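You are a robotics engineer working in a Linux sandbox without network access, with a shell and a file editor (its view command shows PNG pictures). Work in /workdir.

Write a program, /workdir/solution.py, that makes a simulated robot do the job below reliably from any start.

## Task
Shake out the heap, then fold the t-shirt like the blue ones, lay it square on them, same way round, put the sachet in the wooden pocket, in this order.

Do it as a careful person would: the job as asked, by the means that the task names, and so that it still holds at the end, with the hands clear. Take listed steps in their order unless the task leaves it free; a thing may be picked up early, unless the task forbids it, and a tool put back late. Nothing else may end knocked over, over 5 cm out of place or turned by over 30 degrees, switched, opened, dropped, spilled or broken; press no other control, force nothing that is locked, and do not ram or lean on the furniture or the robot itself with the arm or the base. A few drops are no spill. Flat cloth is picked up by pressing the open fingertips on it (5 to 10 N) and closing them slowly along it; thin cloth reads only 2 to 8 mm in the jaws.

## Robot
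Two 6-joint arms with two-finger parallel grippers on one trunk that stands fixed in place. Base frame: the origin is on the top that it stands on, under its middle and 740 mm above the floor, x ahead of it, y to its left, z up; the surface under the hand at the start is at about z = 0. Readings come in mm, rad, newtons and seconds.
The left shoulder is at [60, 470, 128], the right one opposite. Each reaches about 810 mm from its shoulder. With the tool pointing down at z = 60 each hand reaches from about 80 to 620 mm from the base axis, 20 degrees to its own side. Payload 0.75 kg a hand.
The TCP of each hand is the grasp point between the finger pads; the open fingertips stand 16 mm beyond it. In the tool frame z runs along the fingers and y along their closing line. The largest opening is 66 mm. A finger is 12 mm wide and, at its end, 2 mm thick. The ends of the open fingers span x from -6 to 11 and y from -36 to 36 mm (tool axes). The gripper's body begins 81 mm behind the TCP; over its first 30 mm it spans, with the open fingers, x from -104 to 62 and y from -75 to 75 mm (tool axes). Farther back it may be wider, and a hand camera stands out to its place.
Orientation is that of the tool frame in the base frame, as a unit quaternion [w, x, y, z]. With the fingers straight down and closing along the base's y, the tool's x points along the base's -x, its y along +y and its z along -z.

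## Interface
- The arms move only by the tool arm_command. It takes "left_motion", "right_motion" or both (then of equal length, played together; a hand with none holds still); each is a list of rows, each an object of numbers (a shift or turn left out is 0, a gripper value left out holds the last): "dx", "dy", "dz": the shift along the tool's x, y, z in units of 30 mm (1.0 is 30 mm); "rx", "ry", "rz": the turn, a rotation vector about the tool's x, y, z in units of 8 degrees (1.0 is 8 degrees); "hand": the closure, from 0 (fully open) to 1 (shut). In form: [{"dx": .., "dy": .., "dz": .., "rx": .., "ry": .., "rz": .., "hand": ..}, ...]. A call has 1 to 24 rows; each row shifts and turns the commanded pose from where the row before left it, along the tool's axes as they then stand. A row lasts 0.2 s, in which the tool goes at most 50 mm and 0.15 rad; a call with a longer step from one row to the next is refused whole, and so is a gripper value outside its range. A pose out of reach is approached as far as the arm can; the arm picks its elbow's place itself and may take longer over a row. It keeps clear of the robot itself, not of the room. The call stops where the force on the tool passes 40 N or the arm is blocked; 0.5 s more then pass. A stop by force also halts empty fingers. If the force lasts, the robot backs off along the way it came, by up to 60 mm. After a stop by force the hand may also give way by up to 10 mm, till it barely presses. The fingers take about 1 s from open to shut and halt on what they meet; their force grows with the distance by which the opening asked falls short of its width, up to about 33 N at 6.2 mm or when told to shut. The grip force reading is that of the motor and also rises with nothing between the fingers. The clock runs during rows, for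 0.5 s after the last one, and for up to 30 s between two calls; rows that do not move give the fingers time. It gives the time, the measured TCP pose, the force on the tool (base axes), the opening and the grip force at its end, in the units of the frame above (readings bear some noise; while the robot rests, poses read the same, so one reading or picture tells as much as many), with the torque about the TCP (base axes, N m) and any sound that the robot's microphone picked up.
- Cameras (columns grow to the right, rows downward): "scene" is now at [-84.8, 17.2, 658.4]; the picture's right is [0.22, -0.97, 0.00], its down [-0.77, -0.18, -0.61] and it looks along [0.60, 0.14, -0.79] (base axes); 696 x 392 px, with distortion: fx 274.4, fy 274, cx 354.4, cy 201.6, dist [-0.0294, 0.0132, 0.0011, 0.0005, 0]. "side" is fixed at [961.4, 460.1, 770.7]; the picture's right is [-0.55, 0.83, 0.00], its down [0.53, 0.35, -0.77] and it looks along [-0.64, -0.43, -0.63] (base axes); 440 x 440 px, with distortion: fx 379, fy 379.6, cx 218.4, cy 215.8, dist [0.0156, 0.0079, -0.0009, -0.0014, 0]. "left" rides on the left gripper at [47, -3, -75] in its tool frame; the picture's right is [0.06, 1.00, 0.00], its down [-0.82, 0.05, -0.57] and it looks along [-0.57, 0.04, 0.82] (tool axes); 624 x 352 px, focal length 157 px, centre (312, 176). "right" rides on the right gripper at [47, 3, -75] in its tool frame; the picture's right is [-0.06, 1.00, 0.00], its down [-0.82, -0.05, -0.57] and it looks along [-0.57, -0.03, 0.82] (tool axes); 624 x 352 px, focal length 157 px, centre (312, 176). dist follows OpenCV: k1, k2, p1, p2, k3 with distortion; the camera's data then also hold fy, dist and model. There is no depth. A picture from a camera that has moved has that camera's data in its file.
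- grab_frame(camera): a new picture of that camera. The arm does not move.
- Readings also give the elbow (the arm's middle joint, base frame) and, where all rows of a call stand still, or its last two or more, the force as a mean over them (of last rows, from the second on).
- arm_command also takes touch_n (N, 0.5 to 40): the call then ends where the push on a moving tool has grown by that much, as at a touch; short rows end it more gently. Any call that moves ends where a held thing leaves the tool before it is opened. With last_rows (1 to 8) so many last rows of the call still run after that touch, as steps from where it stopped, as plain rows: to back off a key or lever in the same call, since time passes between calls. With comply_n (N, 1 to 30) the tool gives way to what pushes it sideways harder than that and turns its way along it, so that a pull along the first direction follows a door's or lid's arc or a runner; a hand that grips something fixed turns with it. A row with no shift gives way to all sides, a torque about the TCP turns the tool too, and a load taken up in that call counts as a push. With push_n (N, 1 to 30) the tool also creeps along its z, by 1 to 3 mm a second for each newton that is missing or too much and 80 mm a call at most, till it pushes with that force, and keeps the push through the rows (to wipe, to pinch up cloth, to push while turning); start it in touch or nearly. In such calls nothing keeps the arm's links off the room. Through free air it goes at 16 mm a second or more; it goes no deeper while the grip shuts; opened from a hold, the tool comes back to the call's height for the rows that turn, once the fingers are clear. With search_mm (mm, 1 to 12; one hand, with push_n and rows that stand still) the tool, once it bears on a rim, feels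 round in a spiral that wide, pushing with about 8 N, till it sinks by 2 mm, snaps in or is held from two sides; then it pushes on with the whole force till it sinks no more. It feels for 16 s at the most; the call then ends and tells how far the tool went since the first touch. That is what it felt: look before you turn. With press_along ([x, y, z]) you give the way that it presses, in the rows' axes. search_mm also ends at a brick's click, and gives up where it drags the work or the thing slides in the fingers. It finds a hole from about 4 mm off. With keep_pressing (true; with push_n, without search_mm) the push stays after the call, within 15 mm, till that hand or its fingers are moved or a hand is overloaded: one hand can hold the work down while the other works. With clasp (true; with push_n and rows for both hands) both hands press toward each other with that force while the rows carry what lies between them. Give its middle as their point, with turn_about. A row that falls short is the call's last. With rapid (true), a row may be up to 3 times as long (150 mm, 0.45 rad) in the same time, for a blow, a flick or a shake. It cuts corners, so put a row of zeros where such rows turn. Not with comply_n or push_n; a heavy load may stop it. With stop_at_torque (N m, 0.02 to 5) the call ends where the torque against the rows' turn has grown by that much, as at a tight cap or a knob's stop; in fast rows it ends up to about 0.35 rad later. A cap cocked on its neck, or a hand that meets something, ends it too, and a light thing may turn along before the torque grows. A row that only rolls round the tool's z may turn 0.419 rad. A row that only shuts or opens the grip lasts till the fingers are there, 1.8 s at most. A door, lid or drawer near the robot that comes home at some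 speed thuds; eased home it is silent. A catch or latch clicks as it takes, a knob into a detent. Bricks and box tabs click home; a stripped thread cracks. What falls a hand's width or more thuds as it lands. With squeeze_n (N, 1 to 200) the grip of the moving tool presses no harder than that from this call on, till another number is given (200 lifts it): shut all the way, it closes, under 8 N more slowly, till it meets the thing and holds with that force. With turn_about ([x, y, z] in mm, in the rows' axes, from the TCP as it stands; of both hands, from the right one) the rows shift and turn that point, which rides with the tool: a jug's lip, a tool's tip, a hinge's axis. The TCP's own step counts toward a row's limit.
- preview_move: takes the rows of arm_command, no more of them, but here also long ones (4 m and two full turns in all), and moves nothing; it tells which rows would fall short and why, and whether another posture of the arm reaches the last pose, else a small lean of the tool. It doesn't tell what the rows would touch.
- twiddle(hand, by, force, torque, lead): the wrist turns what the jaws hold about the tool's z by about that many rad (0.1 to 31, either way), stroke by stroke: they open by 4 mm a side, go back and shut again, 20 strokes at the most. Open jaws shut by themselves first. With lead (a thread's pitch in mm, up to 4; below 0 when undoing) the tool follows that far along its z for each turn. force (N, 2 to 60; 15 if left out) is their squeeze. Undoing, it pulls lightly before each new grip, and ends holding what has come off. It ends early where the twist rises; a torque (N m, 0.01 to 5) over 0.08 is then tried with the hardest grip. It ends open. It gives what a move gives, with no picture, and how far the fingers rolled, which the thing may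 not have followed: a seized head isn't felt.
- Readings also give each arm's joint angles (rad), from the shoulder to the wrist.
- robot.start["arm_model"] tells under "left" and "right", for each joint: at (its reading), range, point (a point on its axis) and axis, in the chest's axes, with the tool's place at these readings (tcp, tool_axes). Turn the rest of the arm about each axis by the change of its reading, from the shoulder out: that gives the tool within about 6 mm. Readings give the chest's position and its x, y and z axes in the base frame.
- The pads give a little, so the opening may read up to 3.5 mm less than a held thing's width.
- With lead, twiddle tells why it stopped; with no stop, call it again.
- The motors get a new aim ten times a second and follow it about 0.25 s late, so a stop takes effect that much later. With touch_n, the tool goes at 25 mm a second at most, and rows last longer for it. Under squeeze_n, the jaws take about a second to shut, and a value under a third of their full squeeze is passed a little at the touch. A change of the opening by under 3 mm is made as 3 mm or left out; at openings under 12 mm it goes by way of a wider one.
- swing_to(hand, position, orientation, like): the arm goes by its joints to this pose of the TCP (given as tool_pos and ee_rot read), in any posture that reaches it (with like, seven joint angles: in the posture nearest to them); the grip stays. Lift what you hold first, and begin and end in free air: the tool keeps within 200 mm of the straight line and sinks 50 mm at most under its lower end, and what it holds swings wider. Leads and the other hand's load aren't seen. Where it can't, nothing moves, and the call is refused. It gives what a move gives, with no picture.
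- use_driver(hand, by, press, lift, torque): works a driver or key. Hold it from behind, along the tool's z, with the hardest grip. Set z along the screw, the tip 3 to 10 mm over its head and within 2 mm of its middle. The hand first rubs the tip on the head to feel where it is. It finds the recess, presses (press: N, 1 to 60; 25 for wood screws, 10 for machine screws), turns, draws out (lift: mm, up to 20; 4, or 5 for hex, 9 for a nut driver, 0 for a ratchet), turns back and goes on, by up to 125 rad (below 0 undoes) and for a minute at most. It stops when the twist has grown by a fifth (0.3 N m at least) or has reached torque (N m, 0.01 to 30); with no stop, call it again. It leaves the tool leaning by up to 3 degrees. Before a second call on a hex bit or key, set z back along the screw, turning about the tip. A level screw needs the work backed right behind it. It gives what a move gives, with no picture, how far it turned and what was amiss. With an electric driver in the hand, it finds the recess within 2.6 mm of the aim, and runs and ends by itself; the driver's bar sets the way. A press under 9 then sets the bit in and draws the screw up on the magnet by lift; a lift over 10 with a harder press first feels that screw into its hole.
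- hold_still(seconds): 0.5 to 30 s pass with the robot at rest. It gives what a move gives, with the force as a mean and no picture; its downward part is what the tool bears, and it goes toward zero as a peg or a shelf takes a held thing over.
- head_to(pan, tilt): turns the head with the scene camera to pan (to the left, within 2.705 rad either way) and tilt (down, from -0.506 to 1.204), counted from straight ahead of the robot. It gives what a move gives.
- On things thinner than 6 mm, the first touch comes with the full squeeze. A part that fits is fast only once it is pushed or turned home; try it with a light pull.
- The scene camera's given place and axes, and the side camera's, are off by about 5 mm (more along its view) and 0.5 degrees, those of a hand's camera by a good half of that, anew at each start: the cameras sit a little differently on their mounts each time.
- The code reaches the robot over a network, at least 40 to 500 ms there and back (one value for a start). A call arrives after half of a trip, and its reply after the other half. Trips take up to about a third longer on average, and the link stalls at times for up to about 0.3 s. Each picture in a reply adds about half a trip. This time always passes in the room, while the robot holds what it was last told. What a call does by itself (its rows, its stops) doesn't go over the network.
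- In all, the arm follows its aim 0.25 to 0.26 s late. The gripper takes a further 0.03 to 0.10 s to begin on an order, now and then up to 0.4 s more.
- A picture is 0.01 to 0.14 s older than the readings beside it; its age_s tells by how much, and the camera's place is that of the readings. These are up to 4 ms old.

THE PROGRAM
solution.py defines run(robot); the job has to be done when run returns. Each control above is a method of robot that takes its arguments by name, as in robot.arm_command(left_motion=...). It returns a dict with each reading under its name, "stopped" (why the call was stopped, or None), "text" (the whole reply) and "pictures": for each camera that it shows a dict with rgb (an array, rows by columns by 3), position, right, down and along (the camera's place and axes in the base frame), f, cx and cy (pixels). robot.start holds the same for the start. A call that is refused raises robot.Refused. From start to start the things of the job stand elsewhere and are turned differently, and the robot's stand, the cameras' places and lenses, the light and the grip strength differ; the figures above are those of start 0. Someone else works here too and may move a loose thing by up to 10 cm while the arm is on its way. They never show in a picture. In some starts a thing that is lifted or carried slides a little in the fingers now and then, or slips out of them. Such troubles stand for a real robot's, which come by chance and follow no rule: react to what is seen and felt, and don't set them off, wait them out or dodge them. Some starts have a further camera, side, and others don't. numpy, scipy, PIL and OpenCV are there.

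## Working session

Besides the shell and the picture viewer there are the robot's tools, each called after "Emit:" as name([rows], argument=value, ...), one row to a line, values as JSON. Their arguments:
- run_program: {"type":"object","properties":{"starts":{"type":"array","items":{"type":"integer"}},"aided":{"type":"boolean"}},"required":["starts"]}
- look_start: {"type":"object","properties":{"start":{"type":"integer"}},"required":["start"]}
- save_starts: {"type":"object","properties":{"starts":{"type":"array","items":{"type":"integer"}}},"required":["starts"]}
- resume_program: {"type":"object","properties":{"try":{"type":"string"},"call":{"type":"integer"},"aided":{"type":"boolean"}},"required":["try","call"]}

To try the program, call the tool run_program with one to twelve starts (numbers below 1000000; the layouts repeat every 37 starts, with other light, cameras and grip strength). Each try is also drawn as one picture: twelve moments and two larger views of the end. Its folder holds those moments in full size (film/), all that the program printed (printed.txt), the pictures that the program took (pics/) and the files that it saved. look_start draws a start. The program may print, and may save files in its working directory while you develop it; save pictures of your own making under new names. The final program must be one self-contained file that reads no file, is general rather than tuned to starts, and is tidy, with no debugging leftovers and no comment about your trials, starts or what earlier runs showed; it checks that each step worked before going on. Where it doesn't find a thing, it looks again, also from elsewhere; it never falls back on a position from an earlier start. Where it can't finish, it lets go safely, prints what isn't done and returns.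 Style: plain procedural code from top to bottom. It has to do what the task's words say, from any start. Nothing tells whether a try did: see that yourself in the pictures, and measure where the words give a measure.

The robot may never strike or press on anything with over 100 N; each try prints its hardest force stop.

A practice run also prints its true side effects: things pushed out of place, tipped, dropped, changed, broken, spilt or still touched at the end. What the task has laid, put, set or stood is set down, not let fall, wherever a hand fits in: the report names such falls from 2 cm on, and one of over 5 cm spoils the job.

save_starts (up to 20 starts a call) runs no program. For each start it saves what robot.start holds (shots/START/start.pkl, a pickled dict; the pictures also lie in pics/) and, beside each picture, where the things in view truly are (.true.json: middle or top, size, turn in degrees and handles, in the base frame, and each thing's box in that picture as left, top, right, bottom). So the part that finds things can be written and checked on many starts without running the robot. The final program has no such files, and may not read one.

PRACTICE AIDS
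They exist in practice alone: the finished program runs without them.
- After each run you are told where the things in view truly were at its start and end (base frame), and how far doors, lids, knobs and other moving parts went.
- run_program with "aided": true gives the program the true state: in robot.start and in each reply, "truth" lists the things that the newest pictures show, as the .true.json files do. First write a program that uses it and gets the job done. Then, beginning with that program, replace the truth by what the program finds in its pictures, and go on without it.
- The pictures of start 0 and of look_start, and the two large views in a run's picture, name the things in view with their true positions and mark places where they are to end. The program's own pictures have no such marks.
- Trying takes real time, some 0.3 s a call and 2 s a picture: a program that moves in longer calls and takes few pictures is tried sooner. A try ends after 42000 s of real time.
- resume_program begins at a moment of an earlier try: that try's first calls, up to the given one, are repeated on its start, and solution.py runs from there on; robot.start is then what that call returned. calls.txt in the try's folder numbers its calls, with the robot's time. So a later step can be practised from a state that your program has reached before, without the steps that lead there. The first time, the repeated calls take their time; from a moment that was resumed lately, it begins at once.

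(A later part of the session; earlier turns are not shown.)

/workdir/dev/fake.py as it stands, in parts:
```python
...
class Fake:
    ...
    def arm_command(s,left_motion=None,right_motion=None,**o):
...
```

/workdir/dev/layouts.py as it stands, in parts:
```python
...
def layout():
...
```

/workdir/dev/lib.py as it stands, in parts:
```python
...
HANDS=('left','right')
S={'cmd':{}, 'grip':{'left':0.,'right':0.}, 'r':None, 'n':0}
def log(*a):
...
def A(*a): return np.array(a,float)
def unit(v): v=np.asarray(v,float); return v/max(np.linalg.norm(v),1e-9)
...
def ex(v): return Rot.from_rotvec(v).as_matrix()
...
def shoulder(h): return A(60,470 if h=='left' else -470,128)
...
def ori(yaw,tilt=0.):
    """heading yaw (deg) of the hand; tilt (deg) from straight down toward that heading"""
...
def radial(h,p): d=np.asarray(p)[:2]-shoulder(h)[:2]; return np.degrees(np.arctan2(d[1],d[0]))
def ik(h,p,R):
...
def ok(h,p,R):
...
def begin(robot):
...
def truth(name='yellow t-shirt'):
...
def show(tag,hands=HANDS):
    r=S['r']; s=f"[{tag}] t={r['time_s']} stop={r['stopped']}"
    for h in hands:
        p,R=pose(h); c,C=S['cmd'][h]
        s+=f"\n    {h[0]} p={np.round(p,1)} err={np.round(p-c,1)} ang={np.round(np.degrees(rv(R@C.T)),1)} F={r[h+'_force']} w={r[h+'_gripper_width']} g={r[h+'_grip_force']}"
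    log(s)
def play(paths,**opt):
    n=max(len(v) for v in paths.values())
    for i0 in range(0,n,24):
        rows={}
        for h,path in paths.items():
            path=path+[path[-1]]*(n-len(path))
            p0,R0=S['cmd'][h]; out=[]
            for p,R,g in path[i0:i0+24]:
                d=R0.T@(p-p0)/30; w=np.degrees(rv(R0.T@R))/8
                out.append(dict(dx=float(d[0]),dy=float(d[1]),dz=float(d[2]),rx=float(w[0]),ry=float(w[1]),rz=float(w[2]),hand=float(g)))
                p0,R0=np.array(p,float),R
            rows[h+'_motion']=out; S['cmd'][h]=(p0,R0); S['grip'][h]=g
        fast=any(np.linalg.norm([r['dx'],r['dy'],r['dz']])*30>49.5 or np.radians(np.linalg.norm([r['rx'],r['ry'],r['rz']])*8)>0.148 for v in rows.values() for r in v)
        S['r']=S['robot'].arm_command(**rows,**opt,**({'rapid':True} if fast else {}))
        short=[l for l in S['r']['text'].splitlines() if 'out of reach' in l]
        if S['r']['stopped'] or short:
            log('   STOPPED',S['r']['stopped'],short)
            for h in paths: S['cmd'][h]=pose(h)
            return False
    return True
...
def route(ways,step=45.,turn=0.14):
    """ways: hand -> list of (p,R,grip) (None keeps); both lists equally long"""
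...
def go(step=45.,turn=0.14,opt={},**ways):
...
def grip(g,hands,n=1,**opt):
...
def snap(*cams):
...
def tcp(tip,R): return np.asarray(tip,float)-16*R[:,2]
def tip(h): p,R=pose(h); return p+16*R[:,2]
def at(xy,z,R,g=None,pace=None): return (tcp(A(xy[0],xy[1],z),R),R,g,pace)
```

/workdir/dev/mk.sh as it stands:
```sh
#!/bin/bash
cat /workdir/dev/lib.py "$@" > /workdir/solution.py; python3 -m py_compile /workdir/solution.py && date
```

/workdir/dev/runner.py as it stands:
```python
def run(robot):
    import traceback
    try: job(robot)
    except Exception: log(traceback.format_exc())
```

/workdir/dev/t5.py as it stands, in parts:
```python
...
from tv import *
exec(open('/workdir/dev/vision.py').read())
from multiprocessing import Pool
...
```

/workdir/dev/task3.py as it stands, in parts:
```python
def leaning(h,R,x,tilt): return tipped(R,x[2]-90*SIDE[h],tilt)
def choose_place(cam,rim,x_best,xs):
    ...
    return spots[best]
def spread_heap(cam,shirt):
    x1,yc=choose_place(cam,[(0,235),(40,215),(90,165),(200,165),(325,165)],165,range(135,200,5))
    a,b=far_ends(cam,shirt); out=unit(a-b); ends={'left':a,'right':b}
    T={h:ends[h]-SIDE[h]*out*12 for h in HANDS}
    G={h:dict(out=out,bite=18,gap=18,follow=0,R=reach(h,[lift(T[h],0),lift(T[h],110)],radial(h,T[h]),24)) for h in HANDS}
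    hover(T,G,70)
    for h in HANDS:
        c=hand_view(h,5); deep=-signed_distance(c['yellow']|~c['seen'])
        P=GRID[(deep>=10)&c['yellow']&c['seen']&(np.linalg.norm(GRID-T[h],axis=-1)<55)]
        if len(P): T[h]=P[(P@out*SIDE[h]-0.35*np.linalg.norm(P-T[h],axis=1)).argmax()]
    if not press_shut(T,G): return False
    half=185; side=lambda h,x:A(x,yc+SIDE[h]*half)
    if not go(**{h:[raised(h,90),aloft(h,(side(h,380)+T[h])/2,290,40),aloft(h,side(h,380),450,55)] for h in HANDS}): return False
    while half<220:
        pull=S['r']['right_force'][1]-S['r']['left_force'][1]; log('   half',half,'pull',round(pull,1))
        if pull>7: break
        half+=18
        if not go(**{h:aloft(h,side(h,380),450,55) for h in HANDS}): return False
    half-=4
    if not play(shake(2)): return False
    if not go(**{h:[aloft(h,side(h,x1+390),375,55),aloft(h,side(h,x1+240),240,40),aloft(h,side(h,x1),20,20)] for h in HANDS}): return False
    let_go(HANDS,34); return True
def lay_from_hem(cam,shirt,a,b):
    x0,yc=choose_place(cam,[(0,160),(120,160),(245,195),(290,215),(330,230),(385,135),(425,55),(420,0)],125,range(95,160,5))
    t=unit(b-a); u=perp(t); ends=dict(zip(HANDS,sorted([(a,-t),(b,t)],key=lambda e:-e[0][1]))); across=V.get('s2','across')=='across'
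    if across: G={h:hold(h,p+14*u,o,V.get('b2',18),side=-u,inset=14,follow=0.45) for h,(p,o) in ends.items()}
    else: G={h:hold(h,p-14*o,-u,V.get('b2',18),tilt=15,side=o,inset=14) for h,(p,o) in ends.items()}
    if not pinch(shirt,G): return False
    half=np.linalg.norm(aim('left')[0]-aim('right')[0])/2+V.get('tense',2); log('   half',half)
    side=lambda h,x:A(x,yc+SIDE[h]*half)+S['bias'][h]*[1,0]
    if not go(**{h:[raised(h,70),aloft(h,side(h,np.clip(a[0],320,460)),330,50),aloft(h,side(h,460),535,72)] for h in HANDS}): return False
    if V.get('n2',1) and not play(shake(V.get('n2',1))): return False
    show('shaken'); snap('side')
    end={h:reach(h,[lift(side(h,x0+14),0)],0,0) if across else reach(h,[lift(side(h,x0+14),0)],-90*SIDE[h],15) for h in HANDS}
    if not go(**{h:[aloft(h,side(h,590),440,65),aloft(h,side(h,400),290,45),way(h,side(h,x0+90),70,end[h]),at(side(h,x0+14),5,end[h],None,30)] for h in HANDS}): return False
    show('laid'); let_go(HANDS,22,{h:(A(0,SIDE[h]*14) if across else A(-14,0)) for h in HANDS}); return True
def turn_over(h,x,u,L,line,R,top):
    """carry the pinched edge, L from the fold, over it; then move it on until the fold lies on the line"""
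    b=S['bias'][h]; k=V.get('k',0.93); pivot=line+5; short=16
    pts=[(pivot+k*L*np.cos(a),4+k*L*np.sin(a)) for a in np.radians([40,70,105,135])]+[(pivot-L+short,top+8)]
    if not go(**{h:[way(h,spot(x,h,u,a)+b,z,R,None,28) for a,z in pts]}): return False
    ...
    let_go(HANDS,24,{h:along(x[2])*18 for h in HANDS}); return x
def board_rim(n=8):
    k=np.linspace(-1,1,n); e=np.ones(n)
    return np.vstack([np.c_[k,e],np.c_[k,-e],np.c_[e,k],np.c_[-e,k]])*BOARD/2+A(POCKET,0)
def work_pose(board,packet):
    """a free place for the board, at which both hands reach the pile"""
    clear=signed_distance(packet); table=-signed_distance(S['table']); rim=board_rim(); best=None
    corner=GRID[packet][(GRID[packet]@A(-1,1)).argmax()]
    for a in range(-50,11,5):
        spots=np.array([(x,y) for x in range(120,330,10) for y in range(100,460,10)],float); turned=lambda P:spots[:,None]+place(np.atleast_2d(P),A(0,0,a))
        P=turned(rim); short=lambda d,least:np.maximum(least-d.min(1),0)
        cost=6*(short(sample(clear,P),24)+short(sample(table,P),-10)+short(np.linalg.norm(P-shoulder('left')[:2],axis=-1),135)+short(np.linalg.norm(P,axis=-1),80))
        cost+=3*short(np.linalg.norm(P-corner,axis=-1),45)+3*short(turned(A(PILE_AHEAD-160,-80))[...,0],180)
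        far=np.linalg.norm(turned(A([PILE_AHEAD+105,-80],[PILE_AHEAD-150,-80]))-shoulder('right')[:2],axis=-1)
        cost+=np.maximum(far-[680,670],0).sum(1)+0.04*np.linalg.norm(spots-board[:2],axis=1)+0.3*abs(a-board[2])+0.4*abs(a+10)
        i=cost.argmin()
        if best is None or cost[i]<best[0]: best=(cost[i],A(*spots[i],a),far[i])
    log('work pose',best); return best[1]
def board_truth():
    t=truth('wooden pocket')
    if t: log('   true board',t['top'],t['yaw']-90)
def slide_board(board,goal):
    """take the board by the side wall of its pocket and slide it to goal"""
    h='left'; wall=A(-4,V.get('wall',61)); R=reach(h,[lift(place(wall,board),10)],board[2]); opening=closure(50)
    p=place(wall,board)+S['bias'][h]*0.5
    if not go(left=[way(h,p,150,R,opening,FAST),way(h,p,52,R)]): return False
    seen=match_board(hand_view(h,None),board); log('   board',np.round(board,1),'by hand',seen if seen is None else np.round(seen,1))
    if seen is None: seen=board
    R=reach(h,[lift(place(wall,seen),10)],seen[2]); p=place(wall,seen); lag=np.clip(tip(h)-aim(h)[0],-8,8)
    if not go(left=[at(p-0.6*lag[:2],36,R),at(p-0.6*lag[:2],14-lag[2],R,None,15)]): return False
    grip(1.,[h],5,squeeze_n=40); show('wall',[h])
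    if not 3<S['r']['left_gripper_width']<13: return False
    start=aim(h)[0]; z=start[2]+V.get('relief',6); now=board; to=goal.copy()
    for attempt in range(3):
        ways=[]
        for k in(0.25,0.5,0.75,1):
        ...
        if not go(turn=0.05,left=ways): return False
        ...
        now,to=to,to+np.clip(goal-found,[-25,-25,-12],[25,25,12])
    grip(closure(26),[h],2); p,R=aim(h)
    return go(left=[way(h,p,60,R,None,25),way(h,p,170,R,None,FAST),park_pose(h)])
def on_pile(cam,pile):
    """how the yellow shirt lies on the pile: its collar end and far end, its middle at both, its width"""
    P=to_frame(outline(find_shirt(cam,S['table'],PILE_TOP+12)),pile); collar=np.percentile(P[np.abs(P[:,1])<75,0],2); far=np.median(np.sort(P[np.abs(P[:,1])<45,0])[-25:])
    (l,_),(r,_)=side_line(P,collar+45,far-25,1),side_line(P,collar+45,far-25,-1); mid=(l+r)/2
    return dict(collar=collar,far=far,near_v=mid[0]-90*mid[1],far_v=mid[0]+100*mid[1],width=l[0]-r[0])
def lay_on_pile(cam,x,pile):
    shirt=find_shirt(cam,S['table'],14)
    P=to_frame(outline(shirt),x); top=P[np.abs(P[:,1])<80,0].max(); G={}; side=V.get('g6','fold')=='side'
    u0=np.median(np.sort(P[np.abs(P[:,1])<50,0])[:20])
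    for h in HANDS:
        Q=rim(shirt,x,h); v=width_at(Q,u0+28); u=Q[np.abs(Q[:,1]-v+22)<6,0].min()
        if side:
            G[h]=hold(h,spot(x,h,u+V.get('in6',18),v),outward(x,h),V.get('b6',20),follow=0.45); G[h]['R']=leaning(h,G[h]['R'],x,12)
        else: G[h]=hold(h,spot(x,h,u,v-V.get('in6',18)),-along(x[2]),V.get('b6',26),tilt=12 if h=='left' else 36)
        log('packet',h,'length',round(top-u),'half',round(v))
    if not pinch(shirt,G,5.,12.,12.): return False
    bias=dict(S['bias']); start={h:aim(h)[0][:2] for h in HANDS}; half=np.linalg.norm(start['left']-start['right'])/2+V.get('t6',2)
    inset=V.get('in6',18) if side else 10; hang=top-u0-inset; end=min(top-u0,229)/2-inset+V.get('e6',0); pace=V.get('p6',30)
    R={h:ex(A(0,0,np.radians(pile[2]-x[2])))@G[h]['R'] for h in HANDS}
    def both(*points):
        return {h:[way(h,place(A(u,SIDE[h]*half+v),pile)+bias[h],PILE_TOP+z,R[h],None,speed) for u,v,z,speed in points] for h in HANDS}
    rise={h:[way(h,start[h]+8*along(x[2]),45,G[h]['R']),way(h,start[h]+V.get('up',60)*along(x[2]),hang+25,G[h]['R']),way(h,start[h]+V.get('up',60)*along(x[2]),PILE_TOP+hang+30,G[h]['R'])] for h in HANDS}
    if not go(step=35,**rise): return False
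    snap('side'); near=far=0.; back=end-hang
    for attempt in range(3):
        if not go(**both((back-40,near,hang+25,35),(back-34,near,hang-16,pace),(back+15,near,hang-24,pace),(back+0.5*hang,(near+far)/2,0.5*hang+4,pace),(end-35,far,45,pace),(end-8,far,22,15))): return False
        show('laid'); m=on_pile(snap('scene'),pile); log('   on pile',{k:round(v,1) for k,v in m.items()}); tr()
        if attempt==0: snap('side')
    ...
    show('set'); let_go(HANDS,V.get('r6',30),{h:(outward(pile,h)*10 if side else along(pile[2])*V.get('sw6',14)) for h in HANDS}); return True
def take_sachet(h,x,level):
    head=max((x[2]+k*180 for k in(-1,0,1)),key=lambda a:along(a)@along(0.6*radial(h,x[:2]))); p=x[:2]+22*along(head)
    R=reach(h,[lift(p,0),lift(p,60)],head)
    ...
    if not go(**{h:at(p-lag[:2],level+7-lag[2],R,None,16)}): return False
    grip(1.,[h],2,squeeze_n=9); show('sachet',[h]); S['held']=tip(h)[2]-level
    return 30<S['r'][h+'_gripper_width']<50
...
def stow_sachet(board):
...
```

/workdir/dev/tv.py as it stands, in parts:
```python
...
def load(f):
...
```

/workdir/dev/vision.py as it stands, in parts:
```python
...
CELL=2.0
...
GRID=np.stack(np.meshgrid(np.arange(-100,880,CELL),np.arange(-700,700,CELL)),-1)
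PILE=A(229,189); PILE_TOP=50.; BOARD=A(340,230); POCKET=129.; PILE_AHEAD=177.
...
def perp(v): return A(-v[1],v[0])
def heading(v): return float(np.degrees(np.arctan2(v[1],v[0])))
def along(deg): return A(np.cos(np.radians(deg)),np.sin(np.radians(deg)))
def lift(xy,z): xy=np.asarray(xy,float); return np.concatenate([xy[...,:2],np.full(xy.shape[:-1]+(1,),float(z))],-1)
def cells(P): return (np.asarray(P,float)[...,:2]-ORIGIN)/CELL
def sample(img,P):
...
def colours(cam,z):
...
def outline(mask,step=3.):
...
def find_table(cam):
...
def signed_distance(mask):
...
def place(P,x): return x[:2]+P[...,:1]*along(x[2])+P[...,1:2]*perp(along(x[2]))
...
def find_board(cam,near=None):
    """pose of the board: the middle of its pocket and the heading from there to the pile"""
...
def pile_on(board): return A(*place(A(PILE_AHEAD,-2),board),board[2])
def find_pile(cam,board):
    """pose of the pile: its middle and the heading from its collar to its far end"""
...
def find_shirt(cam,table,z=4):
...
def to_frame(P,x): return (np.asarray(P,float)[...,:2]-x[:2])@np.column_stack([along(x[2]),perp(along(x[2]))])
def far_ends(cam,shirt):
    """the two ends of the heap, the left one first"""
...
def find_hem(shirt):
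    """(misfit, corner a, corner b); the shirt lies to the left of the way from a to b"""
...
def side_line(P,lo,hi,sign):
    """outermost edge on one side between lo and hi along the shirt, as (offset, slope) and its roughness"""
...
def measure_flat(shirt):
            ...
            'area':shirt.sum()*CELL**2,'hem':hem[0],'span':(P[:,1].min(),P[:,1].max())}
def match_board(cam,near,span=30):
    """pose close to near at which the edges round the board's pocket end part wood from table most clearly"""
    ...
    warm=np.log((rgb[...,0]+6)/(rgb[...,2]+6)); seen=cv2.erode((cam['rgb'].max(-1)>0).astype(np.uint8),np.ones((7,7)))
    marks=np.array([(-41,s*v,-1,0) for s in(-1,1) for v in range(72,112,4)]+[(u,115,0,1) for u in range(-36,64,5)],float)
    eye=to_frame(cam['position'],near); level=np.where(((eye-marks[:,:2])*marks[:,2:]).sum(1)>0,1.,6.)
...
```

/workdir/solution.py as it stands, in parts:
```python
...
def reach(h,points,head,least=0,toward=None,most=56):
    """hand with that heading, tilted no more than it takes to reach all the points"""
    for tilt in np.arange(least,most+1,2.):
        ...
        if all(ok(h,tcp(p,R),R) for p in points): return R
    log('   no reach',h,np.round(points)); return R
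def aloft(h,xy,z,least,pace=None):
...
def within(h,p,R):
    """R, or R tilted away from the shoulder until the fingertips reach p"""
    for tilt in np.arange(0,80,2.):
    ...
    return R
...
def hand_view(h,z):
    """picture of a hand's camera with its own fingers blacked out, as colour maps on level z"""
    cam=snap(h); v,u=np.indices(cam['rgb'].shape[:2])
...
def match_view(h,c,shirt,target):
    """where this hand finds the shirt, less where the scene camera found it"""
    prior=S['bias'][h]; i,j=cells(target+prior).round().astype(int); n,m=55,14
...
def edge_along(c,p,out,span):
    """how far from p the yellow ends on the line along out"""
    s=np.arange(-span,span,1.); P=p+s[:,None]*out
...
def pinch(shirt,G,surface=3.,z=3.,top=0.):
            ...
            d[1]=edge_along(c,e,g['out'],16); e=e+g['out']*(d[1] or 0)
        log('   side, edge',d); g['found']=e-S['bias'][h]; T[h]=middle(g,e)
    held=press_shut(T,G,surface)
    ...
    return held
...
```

```bash
cd /workdir; grep -h "truth {" runs/013_start32/log.txt runs/013_start21/log.txt | cut -c1-700; grep -h "yellow" runs/013_start32/printed.txt | head
```

```text
   truth {'centre': [434.0, 15.0, 32.0], 'corners': [[340.0, 70.0, 2.0], [493.0, -92.0, 4.0], [528.0, -47.0, 4.0], [400.0, 138.0, 8.0]], 'top_z': 111.0, 'own_corners': [[513.0, 11.0, 1.0], [440.0, 11.0, 1.0], [396.0, 119.0, 1.0], [480.0, -68.0, 1.0]], 'lies_open': 0.21, 'neck': [353.0, 47.0, 5.0]}
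   truth {'centre': [280.0, -56.0, 8.0], 'corners': [[170.0, 183.0, 15.0], [179.0, -300.0, 8.0], [485.0, -202.0, 2.0], [471.0, 109.0, 10.0]], 'top_z': 32.0, 'own_corners': [[485.0, -202.0, 2.0], [471.0, 109.0, 10.0], [177.0, 175.0, 1.0], [183.0, -282.0, 14.0]], 'lies_open': 0.73, 'neck': [265.0, -56.0, 2.0]}
   truth {'centre': [360.0, -49.0, 5.0], 'corners': [[133.0, 102.0, 11.0], [135.0, -215.0, 9.0], [507.0, -226.0, 9.0], [468.0, 188.0, 4.0]], 'top_z': 32.0, 'own_corners': [[142.0, -212.0, 17.0], [133.0, 102.0, 11.0], [476.0, 180.0, 6.0], [480.0, -174.0, 16.0]], 'lies_open': 0.92, 'neck': [554.0, -44.0, 6.0]}
   truth {'centre': [357.0, -47.0, 5.0], 'corners': [[130.0, 108.0, 7.0], [133.0, -210.0, 8.0], [505.0, -225.0, 9.0], [466.0, 189.0, 4.0]], 'top_z': 32.0, 'own_corners': [[138.0, -207.0, 16.0], [130.0, 108.0, 7.0], [474.0, 180.0, 6.0], [477.0, -174.0, 16.0]], 'lies_open': 0.92, 'neck': [552.0, -43.0, 6.0]}
   truth {'centre': [357.0, -50.0, 8.0], 'corners': [[125.0, 64.0, 14.0], [128.0, -160.0, 14.0], [540.0, -139.0, 11.0], [532.0, 53.0, 10.0]], 'top_z': 36.0, 'own_corners': [[139.0, -127.0, 4.0], [130.0, 35.0, 12.0], [451.0, -60.0, 19.0], [488.0, -101.0, 7.0]], 'lies_open': 0.61, 'neck': [558.0, -41.0, 2.0]}
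   truth {'centre': [444.0, -47.0, 13.0], 'corners': [[360.0, 63.0, 11.0], [360.0, -156.0, 26.0], [551.0, -135.0, 17.0], [553.0, 63.0, 35.0]], 'top_z': 42.0, 'own_corners': [[546.0, -122.0, 17.0], [556.0, 37.0, 26.0], [451.0, -59.0, 14.0], [484.0, -99.0, 7.0]], 'lies_open': 0.31, 'neck': [556.0, -41.0, 2.0]}
   truth {'centre': [378.0, 222.0, 59.0], 'corners': [[243.0, 172.0, 62.0], [446.0, 105.0, 67.0], [475.0, 308.0, 78.0], [283.0, 346.0, 33.0]], 'top_z': 95.0, 'own_corners': [[321.0, 93.0, 10.0], [347.0, 340.0, 10.0], [309.0, 265.0, 51.0], [336.0, 190.0, 69.0]], 'lies_open': 0.35, 'neck': [246.0, 227.0, 53.0]}
   truth {'centre': [380.0, 229.0, 58.0], 'corners': [[246.0, 186.0, 66.0], [438.0, 102.0, 64.0], [477.0, 311.0, 69.0], [297.0, 359.0, 20.0]], 'top_z': 94.0, 'own_corners': [[302.0, 110.0, 47.0], [366.0, 360.0, 2.0], [312.0, 281.0, 51.0], [338.0, 206.0, 69.0]], 'lies_open': 0.36, 'neck': [249.0, 240.0, 53.0]}
   truth {'centre': [377.0, 232.0, 56.0], 'corners': [[262.0, 145.0, 55.0], [436.0, 106.0, 70.0], [470.0, 325.0, 50.0], [280.0, 348.0, 32.0]], 'top_z': 95.0, 'own_corners': [[297.0, 116.0, 18.0], [376.0, 367.0, 2.0], [314.0, 291.0, 51.0], [333.0, 215.0, 69.0]], 'lies_open': 0.37, 'neck': [241.0, 251.0, 51.0]}
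   truth {'centre': [393.0, 227.0, 55.0], 'corners': [[278.0, 139.0, 56.0], [454.0, 97.0, 46.0], [497.0, 316.0, 46.0], [303.0, 350.0, 38.0]], 'top_z': 89.0, 'own_corners': [[312.0, 108.0, 15.0], [382.0, 361.0, 2.0], [325.0, 286.0, 51.0], [346.0, 209.0, 68.0]], 'lies_open': 0.37, 'neck': [259.0, 246.0, 52.0]}
   truth {'centre': [336.0, 45.0, 32.0], 'corners': [[238.0, 93.0, 2.0], [403.0, -57.0, 3.0], [434.0, -10.0, 4.0], [293.0, 165.0, 8.0]], 'top_z': 111.0, 'own_corners': [[415.0, 46.0, 1.0], [342.0, 41.0, 1.0], [290.0, 145.0, 1.0], [387.0, -34.0, 1.0]], 'lies_open': 0.21, 'neck': [253.0, 71.0, 5.0]}
   truth {'centre': [274.0, -52.0, 8.0], 'corners': [[178.0, 188.0, 7.0], [159.0, -278.0, 15.0], [475.0, -199.0, 2.0], [465.0, 112.0, 11.0]], 'top_z': 29.0, 'own_corners': [[475.0, -199.0, 2.0], [465.0, 112.0, 11.0], [183.0, 174.0, 10.0], [172.0, -279.0, 13.0]], 'lies_open': 0.72, 'neck': [265.0, -57.0, 2.0]}
   truth {'centre': [324.0, -61.0, 5.0], 'corners': [[115.0, -197.0, 2.0], [405.0, -307.0, 8.0], [437.0, 175.0, 7.0], [127.0, 105.0, 9.0]], 'top_z': 30.0, 'own_corners': [[148.0, -200.0, 13.0], [145.0, 100.0, 15.0], [436.0, 164.0, 8.0], [405.0, -295.0, 6.0]], 'lies_open': 0.92, 'neck': [524.0, -69.0, 2.0]}
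   truth {'centre': [316.0, -62.0, 8.0], 'corners': [[109.0, -135.0, 4.0], [358.0, -273.0, 8.0], [534.0, -21.0, 2.0], [374.0, 137.0, 8.0]], 'top_z': 41.0, 'own_corners': [[153.0, -86.0, 20.0], [129.0, 24.0, 15.0], [379.0, 127.0, 8.0], [361.0, -261.0, 6.0]], 'lies_open': 0.68, 'neck': [520.0, -71.0, 2.0]}
   truth {'centre': [318.0, -58.0, 10.0], 'corners': [[109.0, -135.0, 5.0], [504.0, -152.0, 2.0], [507.0, 14.0, 12.0], [125.0, 41.0, 6.0]], 'top_z': 46.0, 'own_corners': [[153.0, -86.0, 20.0], [129.0, 23.0, 15.0], [405.0, -6.0, 34.0], [379.0, -62.0, 13.0]], 'lies_open': 0.52, 'neck': [519.0, -72.0, 2.0]}
   truth {'centre': [395.0, -62.0, 16.0], 'corners': [[313.0, -157.0, 23.0], [499.0, -157.0, 9.0], [505.0, 15.0, 8.0], [312.0, 38.0, 24.0]], 'top_z': 52.0, 'own_corners': [[470.0, -98.0, 26.0], [471.0, 4.0, 24.0], [415.0, -13.0, 18.0], [382.0, -58.0, 10.0]], 'lies_open': 0.28, 'neck': [517.0, -72.0, 2.0]}
   truth {'centre': [375.0, 190.0, 60.0], 'corners': [[252.0, 93.0, 31.0], [449.0, 93.0, 69.0], [465.0, 287.0, 66.0], [252.0, 272.0, 66.0]], 'top_z': 89.0, 'own_corners': [[313.0, 104.0, 37.0], [354.0, 325.0, 20.0], [316.0, 281.0, 57.0], [370.0, 186.0, 68.0]], 'lies_open': 0.34, 'neck': [240.0, 145.0, 50.0]}
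   truth {'centre': [372.0, 196.0, 57.0], 'corners': [[251.0, 101.0, 43.0], [454.0, 96.0, 72.0], [459.0, 293.0, 49.0], [255.0, 300.0, 57.0]], 'top_z': 90.0, 'own_corners': [[310.0, 103.0, 22.0], [376.0, 352.0, 2.0], [318.0, 303.0, 36.0], [345.0, 176.0, 59.0]], 'lies_open': 0.36, 'neck': [234.0, 152.0, 47.0]}
   truth {'centre': [371.0, 200.0, 55.0], 'corners': [[250.0, 105.0, 51.0], [449.0, 96.0, 78.0], [456.0, 297.0, 44.0], [269.0, 315.0, 43.0]], 'top_z': 88.0, 'own_corners': [[298.0, 105.0, 32.0], [371.0, 356.0, 2.0], [327.0, 304.0, 24.0], [332.0, 169.0, 62.0]], 'lies_open': 0.36, 'neck': [235.0, 158.0, 50.0]}
   truth {'centre': [390.0, 197.0, 55.0], 'corners': [[270.0, 99.0, 52.0], [470.0, 91.0, 65.0], [483.0, 287.0, 59.0], [277.0, 304.0, 47.0]], 'top_z': 94.0, 'own_corners': [[309.0, 102.0, 29.0], [382.0, 352.0, 2.0], [344.0, 303.0, 22.0], [346.0, 165.0, 61.0]], 'lies_open': 0.37, 'neck': [259.0, 155.0, 51.0]}
```

```bash
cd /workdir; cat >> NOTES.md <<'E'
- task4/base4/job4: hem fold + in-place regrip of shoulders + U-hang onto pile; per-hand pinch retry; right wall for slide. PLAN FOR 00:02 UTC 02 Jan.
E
python3 - <<'E'
s=open('dev/lib.py').read()
s=s.replace("S={'cmd':{}, 'grip':{'left':0.,'right':0.}, 'r':None, 'n':0}","S={'cmd':{}, 'grip':{'left':0.,'right':0.}, 'r':None, 'n':0,'squeeze':200,'told':{'left':200,'right':200}}")
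s=s.replace("""        S['r']=S['robot'].arm_command(**rows,**opt,**({'rapid':True} if fast else {}))
""","""        more={'rapid':True} if fast else {}
        if any(S['told'][h]!=S['squeeze'] for h in paths): more['squeeze_n']=S['squeeze']; S['told'].update({h:S['squeeze'] for h in paths})
        S['r']=S['robot'].arm_command(**rows,**opt,**more)
""")
open('dev/lib.py','w').write(s)
v=open('dev/vision.py').read()
v=v.replace("def match_board(cam,near,span=30):","def match_board(cam,near,side=1,span=30):").replace("[(u,115,0,1) for u in range(-36,64,5)]","[(u,115*side,0,side) for u in range(-36,64,5)]")
open('dev/vision.py','w').write(v)
E
cat > dev/base4.py <<'E'
SIDE={'left':1,'right':-1}
FAST=95.
V={}
def tr():
    t=truth()
    if t: log('   truth',{k:v for k,v in t.items() if k not in('name','box')})
def closure(mm): return 1-mm/66
def tipped(R,toward,tilt): return ex(lift(perp(along(toward)),0)*-np.radians(tilt))@R
def reach(h,points,head,least=0,pitch=(0,0),most=56):
    """hand with that heading, tilted no more than it takes to reach all the points"""
    for tilt in np.arange(least,most+1,2.):
        R=tipped(ori(head,tilt),*pitch)
        if all(ok(h,tcp(p,R),R) for p in points): return R
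    log('   no reach',h,np.round(points)); return R
def aloft(h,xy,z,least,pace=None):
    return at(xy,z,reach(h,[lift(xy,z)],radial(h,xy),least,most=88),None,pace)
def within(h,p,R):
    """R, or R tilted away from the shoulder until the fingertips reach p"""
    for tilt in np.arange(0,80,2.):
        Q=tipped(R,radial(h,p),tilt)
        if ok(h,tcp(p,Q),Q): return Q
    return R
def way(h,xy,z,R,grip=None,pace=None): return at(xy,z,within(h,lift(xy,z),R),grip,pace)
def aim(h): p,R=S['cmd'][h]; return p+16*R[:,2],R
def park_pose(h): return at((200,420*SIDE[h]),265,ori(-25*SIDE[h],20),None,FAST)
def raised(h,z,pace=None): p,R=aim(h); return way(h,p,max(p[2],z),R,None,pace)
def look():
    cam=snap('scene'); return cam,find_shirt(cam,S['table'])
def hand_view(h,z):
    """picture of a hand's camera with its own fingers blacked out, as colour maps on level z"""
    cam=snap(h); v,u=np.indices(cam['rgb'].shape[:2])
    gap=0.77*S['r'][h+'_gripper_width']-9+0.25*(v-143)
    cam['rgb']=np.maximum(cam['rgb'],1)*((v<134)|((np.abs(u-cam['cx'])<gap)&(v<260)))[...,None]
    return cam if z is None else colours(cam,z)
def match_view(h,c,shirt,target):
    """where this hand finds the shirt, less where the scene camera found it"""
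    prior=S['bias'][h]; i,j=cells(target+prior).round().astype(int); n,m=55,14
    cut=lambda img,r:np.pad(img.astype(np.float32),r)[j:j+2*r+1,i:i+2*r+1]
    k=(np.arange(-n,n+1)*CELL)**2
    weight=cut(c['seen'],n)*np.exp(-(k[:,None]+k)/(2*50.**2)).astype(np.float32)
    mine=cut(c['yellow'],n); i,j=cells(target).round().astype(int)
    miss=cv2.matchTemplate(cut(shirt,n+m),weight*(1-2*mine),cv2.TM_CCORR)+(weight*mine).sum()
    k=(np.arange(-m,m+1)*CELL)**2
    dy,dx=np.unravel_index((miss+0.12*(k[:,None]+k)).argmin(),miss.shape)
    found=prior-A(dx-m,dy-m)*CELL
    log('   match',h,np.round(found,1),'miss',round(float(miss[dy,dx])),'of',round(float(weight.sum())))
    return found
def edge_along(c,p,out,span):
    """how far from p the yellow ends on the line along out"""
    s=np.arange(-span,span,1.); P=p+s[:,None]*out
    y,seen=(np.mean([sample(c[n],P+k*perp(out)) for k in(-4,0,4)],0) for n in('yellow','seen'))
    score=np.cumsum((y-0.5)*seen); i=score.argmax()
    return float(s[i]) if score[i]>1.5 and score[i]-score[-1]>1.5 else None
def hold(h,edge,out,bite,gap=9.,tilt=0.,pitch=4.,**more):
    """plan of a pinch across an edge: one fingertip that far in on the cloth, the other just outside and a little lower"""
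    head=max((heading(perp(out)),heading(-perp(out))),key=lambda a:along(a)@along(0.7*radial(h,edge)))
    R=reach(h,[lift(edge,-8),lift(edge+12*along(head),50)],head,tilt,(heading(-out),pitch))
    return dict(edge=edge,out=out,bite=bite,gap=gap,R=R,ahead=along(head)*max(0,14-0.7*np.degrees(np.arccos(-R[2,2]))),**more)
def middle(g,edge): return edge+g['out']*(g['gap']-g['bite'])/2
def holds(h): return S['r'][h+'_gripper_width']>0.7
def hover(T,G,z):
    ways={}
    for h,g in G.items():
        c=closure(g['bite']+g['gap']); p=T[h]+g.get('ahead',0)
        ways[h]=[way(h,p-0.15*(p-aim(h)[0][:2]),z+55,g['R'],c,FAST),way(h,p,z,g['R'],c)]
    return go(**ways)
def press_shut(T,G,surface=2.,pace=22):
    go(**{h:at(T[h],surface+14,g['R'],closure(g['bite']+g['gap']),pace) for h,g in G.items()})
    give={h:np.linalg.norm(T[h]-shoulder(h)[:2])/375 for h in G}; lag={h:tip(h)-aim(h)[0] for h in G}
    off={h:np.clip(lag[h][:2],-6,6)+1.5*along(radial(h,T[h])) for h in G}
    go(**{h:at(T[h]-off[h],surface-np.clip(lag[h][2],-4,9)-V.get('F',5)*give[h],G[h]['R'],None,12) for h in G}); log('   lag',{h:np.round(lag[h],1) for h in G}); show('down',G)
    paths={}
    for h,g in G.items():
        p,R=S['cmd'][h]; force=S['r'][h+'_force'][2]
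        p=p-A(0,0,np.clip(10-force,0,8)*give[h]-np.clip(force-18,0,6)*give[h]/2)
        shift=-lift(g['out'],0)*g.get('follow',0.35)*(g['bite']+g['gap'])
        paths[h]=[(p,R,S['grip'][h])]+[(p+shift*k,R,1.) for k in(0.05,0.3,0.65,1,1,1)]
    S['squeeze']=30; play(paths); S['squeeze']=200
    if any(S['r'][h+'_grip_force']<10 and holds(h) for h in G): grip(1.,G)
    show('pinch',G)
    return {h:g for h,g in G.items() if not holds(h)}
def pinch(shirt,G,surface=2.,z=3.):
    for attempt in range(3):
        hover({h:middle(g,g['edge'])+S['bias'][h] for h,g in G.items()},G,surface+38); T={}
        for h,g in G.items():
            c=hand_view(h,z); S['bias'][h]=match_view(h,c,shirt,g['edge']); e=g['edge']+S['bias'][h]; d=[None,None]
            if 'side' in g:
                d[0]=edge_along(c,e-g['out']*g['bite']*0.8+g['side']*g['inset'],g['side'],16); e=e+g['side']*(d[0] or 0)
            d[1]=edge_along(c,e,g['out'],16+6*attempt); e=e+g['out']*(d[1] or 0)
            log('   side, edge',d); g['found']=e-S['bias'][h]; T[h]=middle(g,e)
        G=press_shut(T,G,surface)
        if not G: return True
        log('   MISSED',list(G))
        for g in G.values(): g['bite']+=4; g['gap']+=2
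    return False
def let_go(hands,opening=24,sweep=None):
    paths={h:[(*S['cmd'][h],closure(opening))] for h in hands}; ways={}
    for h in hands:
        S['grip'][h]=closure(opening); p,R=aim(h); q=p[:2]+(sweep[h] if sweep else 0)
        ways[h]=[way(h,q,p[2]+8,R,None,14),way(h,q,p[2]+45,R,None,30),way(h,q+25*along(radial(h,q)+180),max(125,p[2]+60),R,None,FAST),park_pose(h)]
    rest=route(ways)
    return play({h:paths[h]+rest[h] for h in hands})
def shake(times,drop=80):
    paths={}
    for h in HANDS:
        p,R=S['cmd'][h]; low=p-A(0,0,drop); paths[h]=[(low,R,1.),(low,R,1.),(p,R,1.),(p,R,1.)]*times
    return paths
def spot(x,h,u,v): return place(A(u,v*SIDE[h]),x)
def rim(shirt,x,h): return to_frame(outline(shirt,2.),x)*[1,SIDE[h]]
def width_at(P,u): return P[np.abs(P[:,0]-u)<5,1].max()
def outward(x,h): return perp(along(x[2]))*SIDE[h]
def measure_strip(shirt,x):
    edge=outline(shirt)
    P=to_frame(edge,x); (l,el),(r,er)=side_line(P,20,385,1),side_line(P,20,385,-1)
    x=A(*place(A(0,(l[0]+r[0])/2),x),x[2]+np.degrees(np.arctan((l[1]+r[1])/2)))
    P=to_frame(edge,x); log('strip',[(u,round(width_at(P,u)),round(width_at(P*[1,-1],u))) for u in range(20,400,60)],'ext',np.round(P.min(0)),np.round(P.max(0)))
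    return x,P
E
python3 - <<'E'
t=open('/workdir/dev/task3.py').read()
def cut(a,b): return t[t.index('def '+a):t.index('def '+b)] if b else t[t.index('def '+a):]
head=cut('leaning','spread_heap')
board=cut('board_rim','work_pose')
tail=cut('take_sachet',None).replace("grip(1.,[h],2,squeeze_n=9)","S['squeeze']=9; grip(1.,[h],2)")
new='''def spread_heap(cam,shirt):
    x1,yc=choose_place(cam,[(0,235),(40,215),(90,165),(200,165),(325,165)],165,range(135,200,5))
    a,b=far_ends(cam,shirt); out=unit(a-b); ends={'left':a,'right':b}
    T={h:ends[h]-SIDE[h]*out*12 for h in HANDS}
    G={h:dict(out=out,bite=18,gap=18,follow=0,R=reach(h,[lift(T[h],-8),lift(T[h],110)],radial(h,T[h]),24)) for h in HANDS}
    for attempt in range(3):
        hover(T,G,70)
        for h in G:
            c=hand_view(h,5); deep=-signed_distance(c['yellow']|~c['seen'])
            P=GRID[(deep>=10+3*attempt)&c['yellow']&c['seen']&(np.linalg.norm(GRID-T[h],axis=-1)<55)]
            if len(P): T[h]=P[(P@out*SIDE[h]-0.35*np.linalg.norm(P-T[h],axis=1)).argmax()]
        G=press_shut(T,G,3.)
        if not G: break
    else: return False
    half=185; side=lambda h,x:A(x,yc+SIDE[h]*half)
    if not go(**{h:[raised(h,90),aloft(h,(side(h,380)+T[h])/2,290,40),aloft(h,side(h,380),450,55)] for h in HANDS}): return False
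    while half<220:
        pull=S['r']['right_force'][1]-S['r']['left_force'][1]; log('   half',half,'pull',round(pull,1))
        if pull>7: break
        half+=18
        if not go(**{h:aloft(h,side(h,380),450,55) for h in HANDS}): return False
    half-=4
    if not play(shake(2)): return False
    if not go(**{h:[aloft(h,side(h,x1+390),375,55),aloft(h,side(h,x1+240),240,40),aloft(h,side(h,x1),20,20)] for h in HANDS}): return False
    let_go(HANDS,34,{h:A(-V.get('sw1',0),SIDE[h]*V.get('sw1',0)) for h in HANDS}); return True
def lay_from_hem(cam,shirt,a,b):
    x0,yc=choose_place(cam,[(0,160),(120,160),(245,195),(290,215),(330,230),(385,135),(425,55),(420,0)],120,range(95,160,5))
    t=unit(b-a); u=perp(t); ends=dict(zip(HANDS,sorted([(a,-t),(b,t)],key=lambda e:-e[0][1])))
    G={h:hold(h,p-14*o,-u,V.get('b2',18),tilt=15,pitch=V.get('p2',3),side=o,inset=14) for h,(p,o) in ends.items()}
    if not pinch(shirt,G): return False
    half=np.linalg.norm(aim('left')[0]-aim('right')[0])/2+V.get('tense',2); log('   half',half)
    side=lambda h,x:A(x,yc+SIDE[h]*half)+S['bias'][h]*[1,0]
    if not go(**{h:[raised(h,70),aloft(h,side(h,np.clip(a[0],320,460)),330,50),aloft(h,side(h,460),535,72)] for h in HANDS}): return False
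    if V.get('n2',1) and not play(shake(V.get('n2',1))): return False
    show('shaken')
    end={h:reach(h,[lift(side(h,x0+18),0)],-90*SIDE[h],15) for h in HANDS}
    if not go(**{h:[aloft(h,side(h,590),440,65),aloft(h,side(h,400),290,45),way(h,side(h,x0+90),70,end[h]),at(side(h,x0+18),4,end[h],None,30)] for h in HANDS}): return False
    show('laid'); let_go(HANDS,24,{h:A(-V.get('sw2',24),0) for h in HANDS}); return True
def turn_over(h,x,start,flat,line,R,top):
    """carry the pinched point from start over the line, to the mirror image of where it lay on the flat shirt"""
    b=S['bias'][h]; pivot=line+5; ways=[]
    for a in(40,70,105,135):
        u,v=start+(flat-start)*min(1,a/105); r=V.get('k',0.93)*(v-pivot)
        ways.append(way(h,spot(x,h,u,pivot+r*np.cos(np.radians(a)))+b,4+r*np.sin(np.radians(a)),R,None,28))
    end=2*pivot-flat[1]; log('   fold',h,np.round(start),np.round(flat),round(end))
    ways+=[way(h,spot(x,h,flat[0],end+14)+b,top+10,R,None,28),way(h,spot(x,h,flat[0],end)+b,top,R,None,15)]
    if not go(**{h:ways}): return False
    return let_go([h],22,{h:-outward(x,h)*V.get('sw3',22)})
def fold_sides(shirt,x,now,flat,bite,line,tops):
    G={h:hold(h,spot(x,h,*now[h]),outward(x,h),bite) for h in HANDS}
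    if not pinch(shirt,G): return False
    start={h:to_frame(g['found'],x)*[1,SIDE[h]]-A(0,g['bite']) for h,g in G.items()}
    u,v=start['right']; L=v-line-5
    if not go(right=way('right',spot(x,'right',u,v-0.04*L)+S['bias']['right'],4+0.25*L,leaning('right',G['right']['R'],x,25),None,28)): return False
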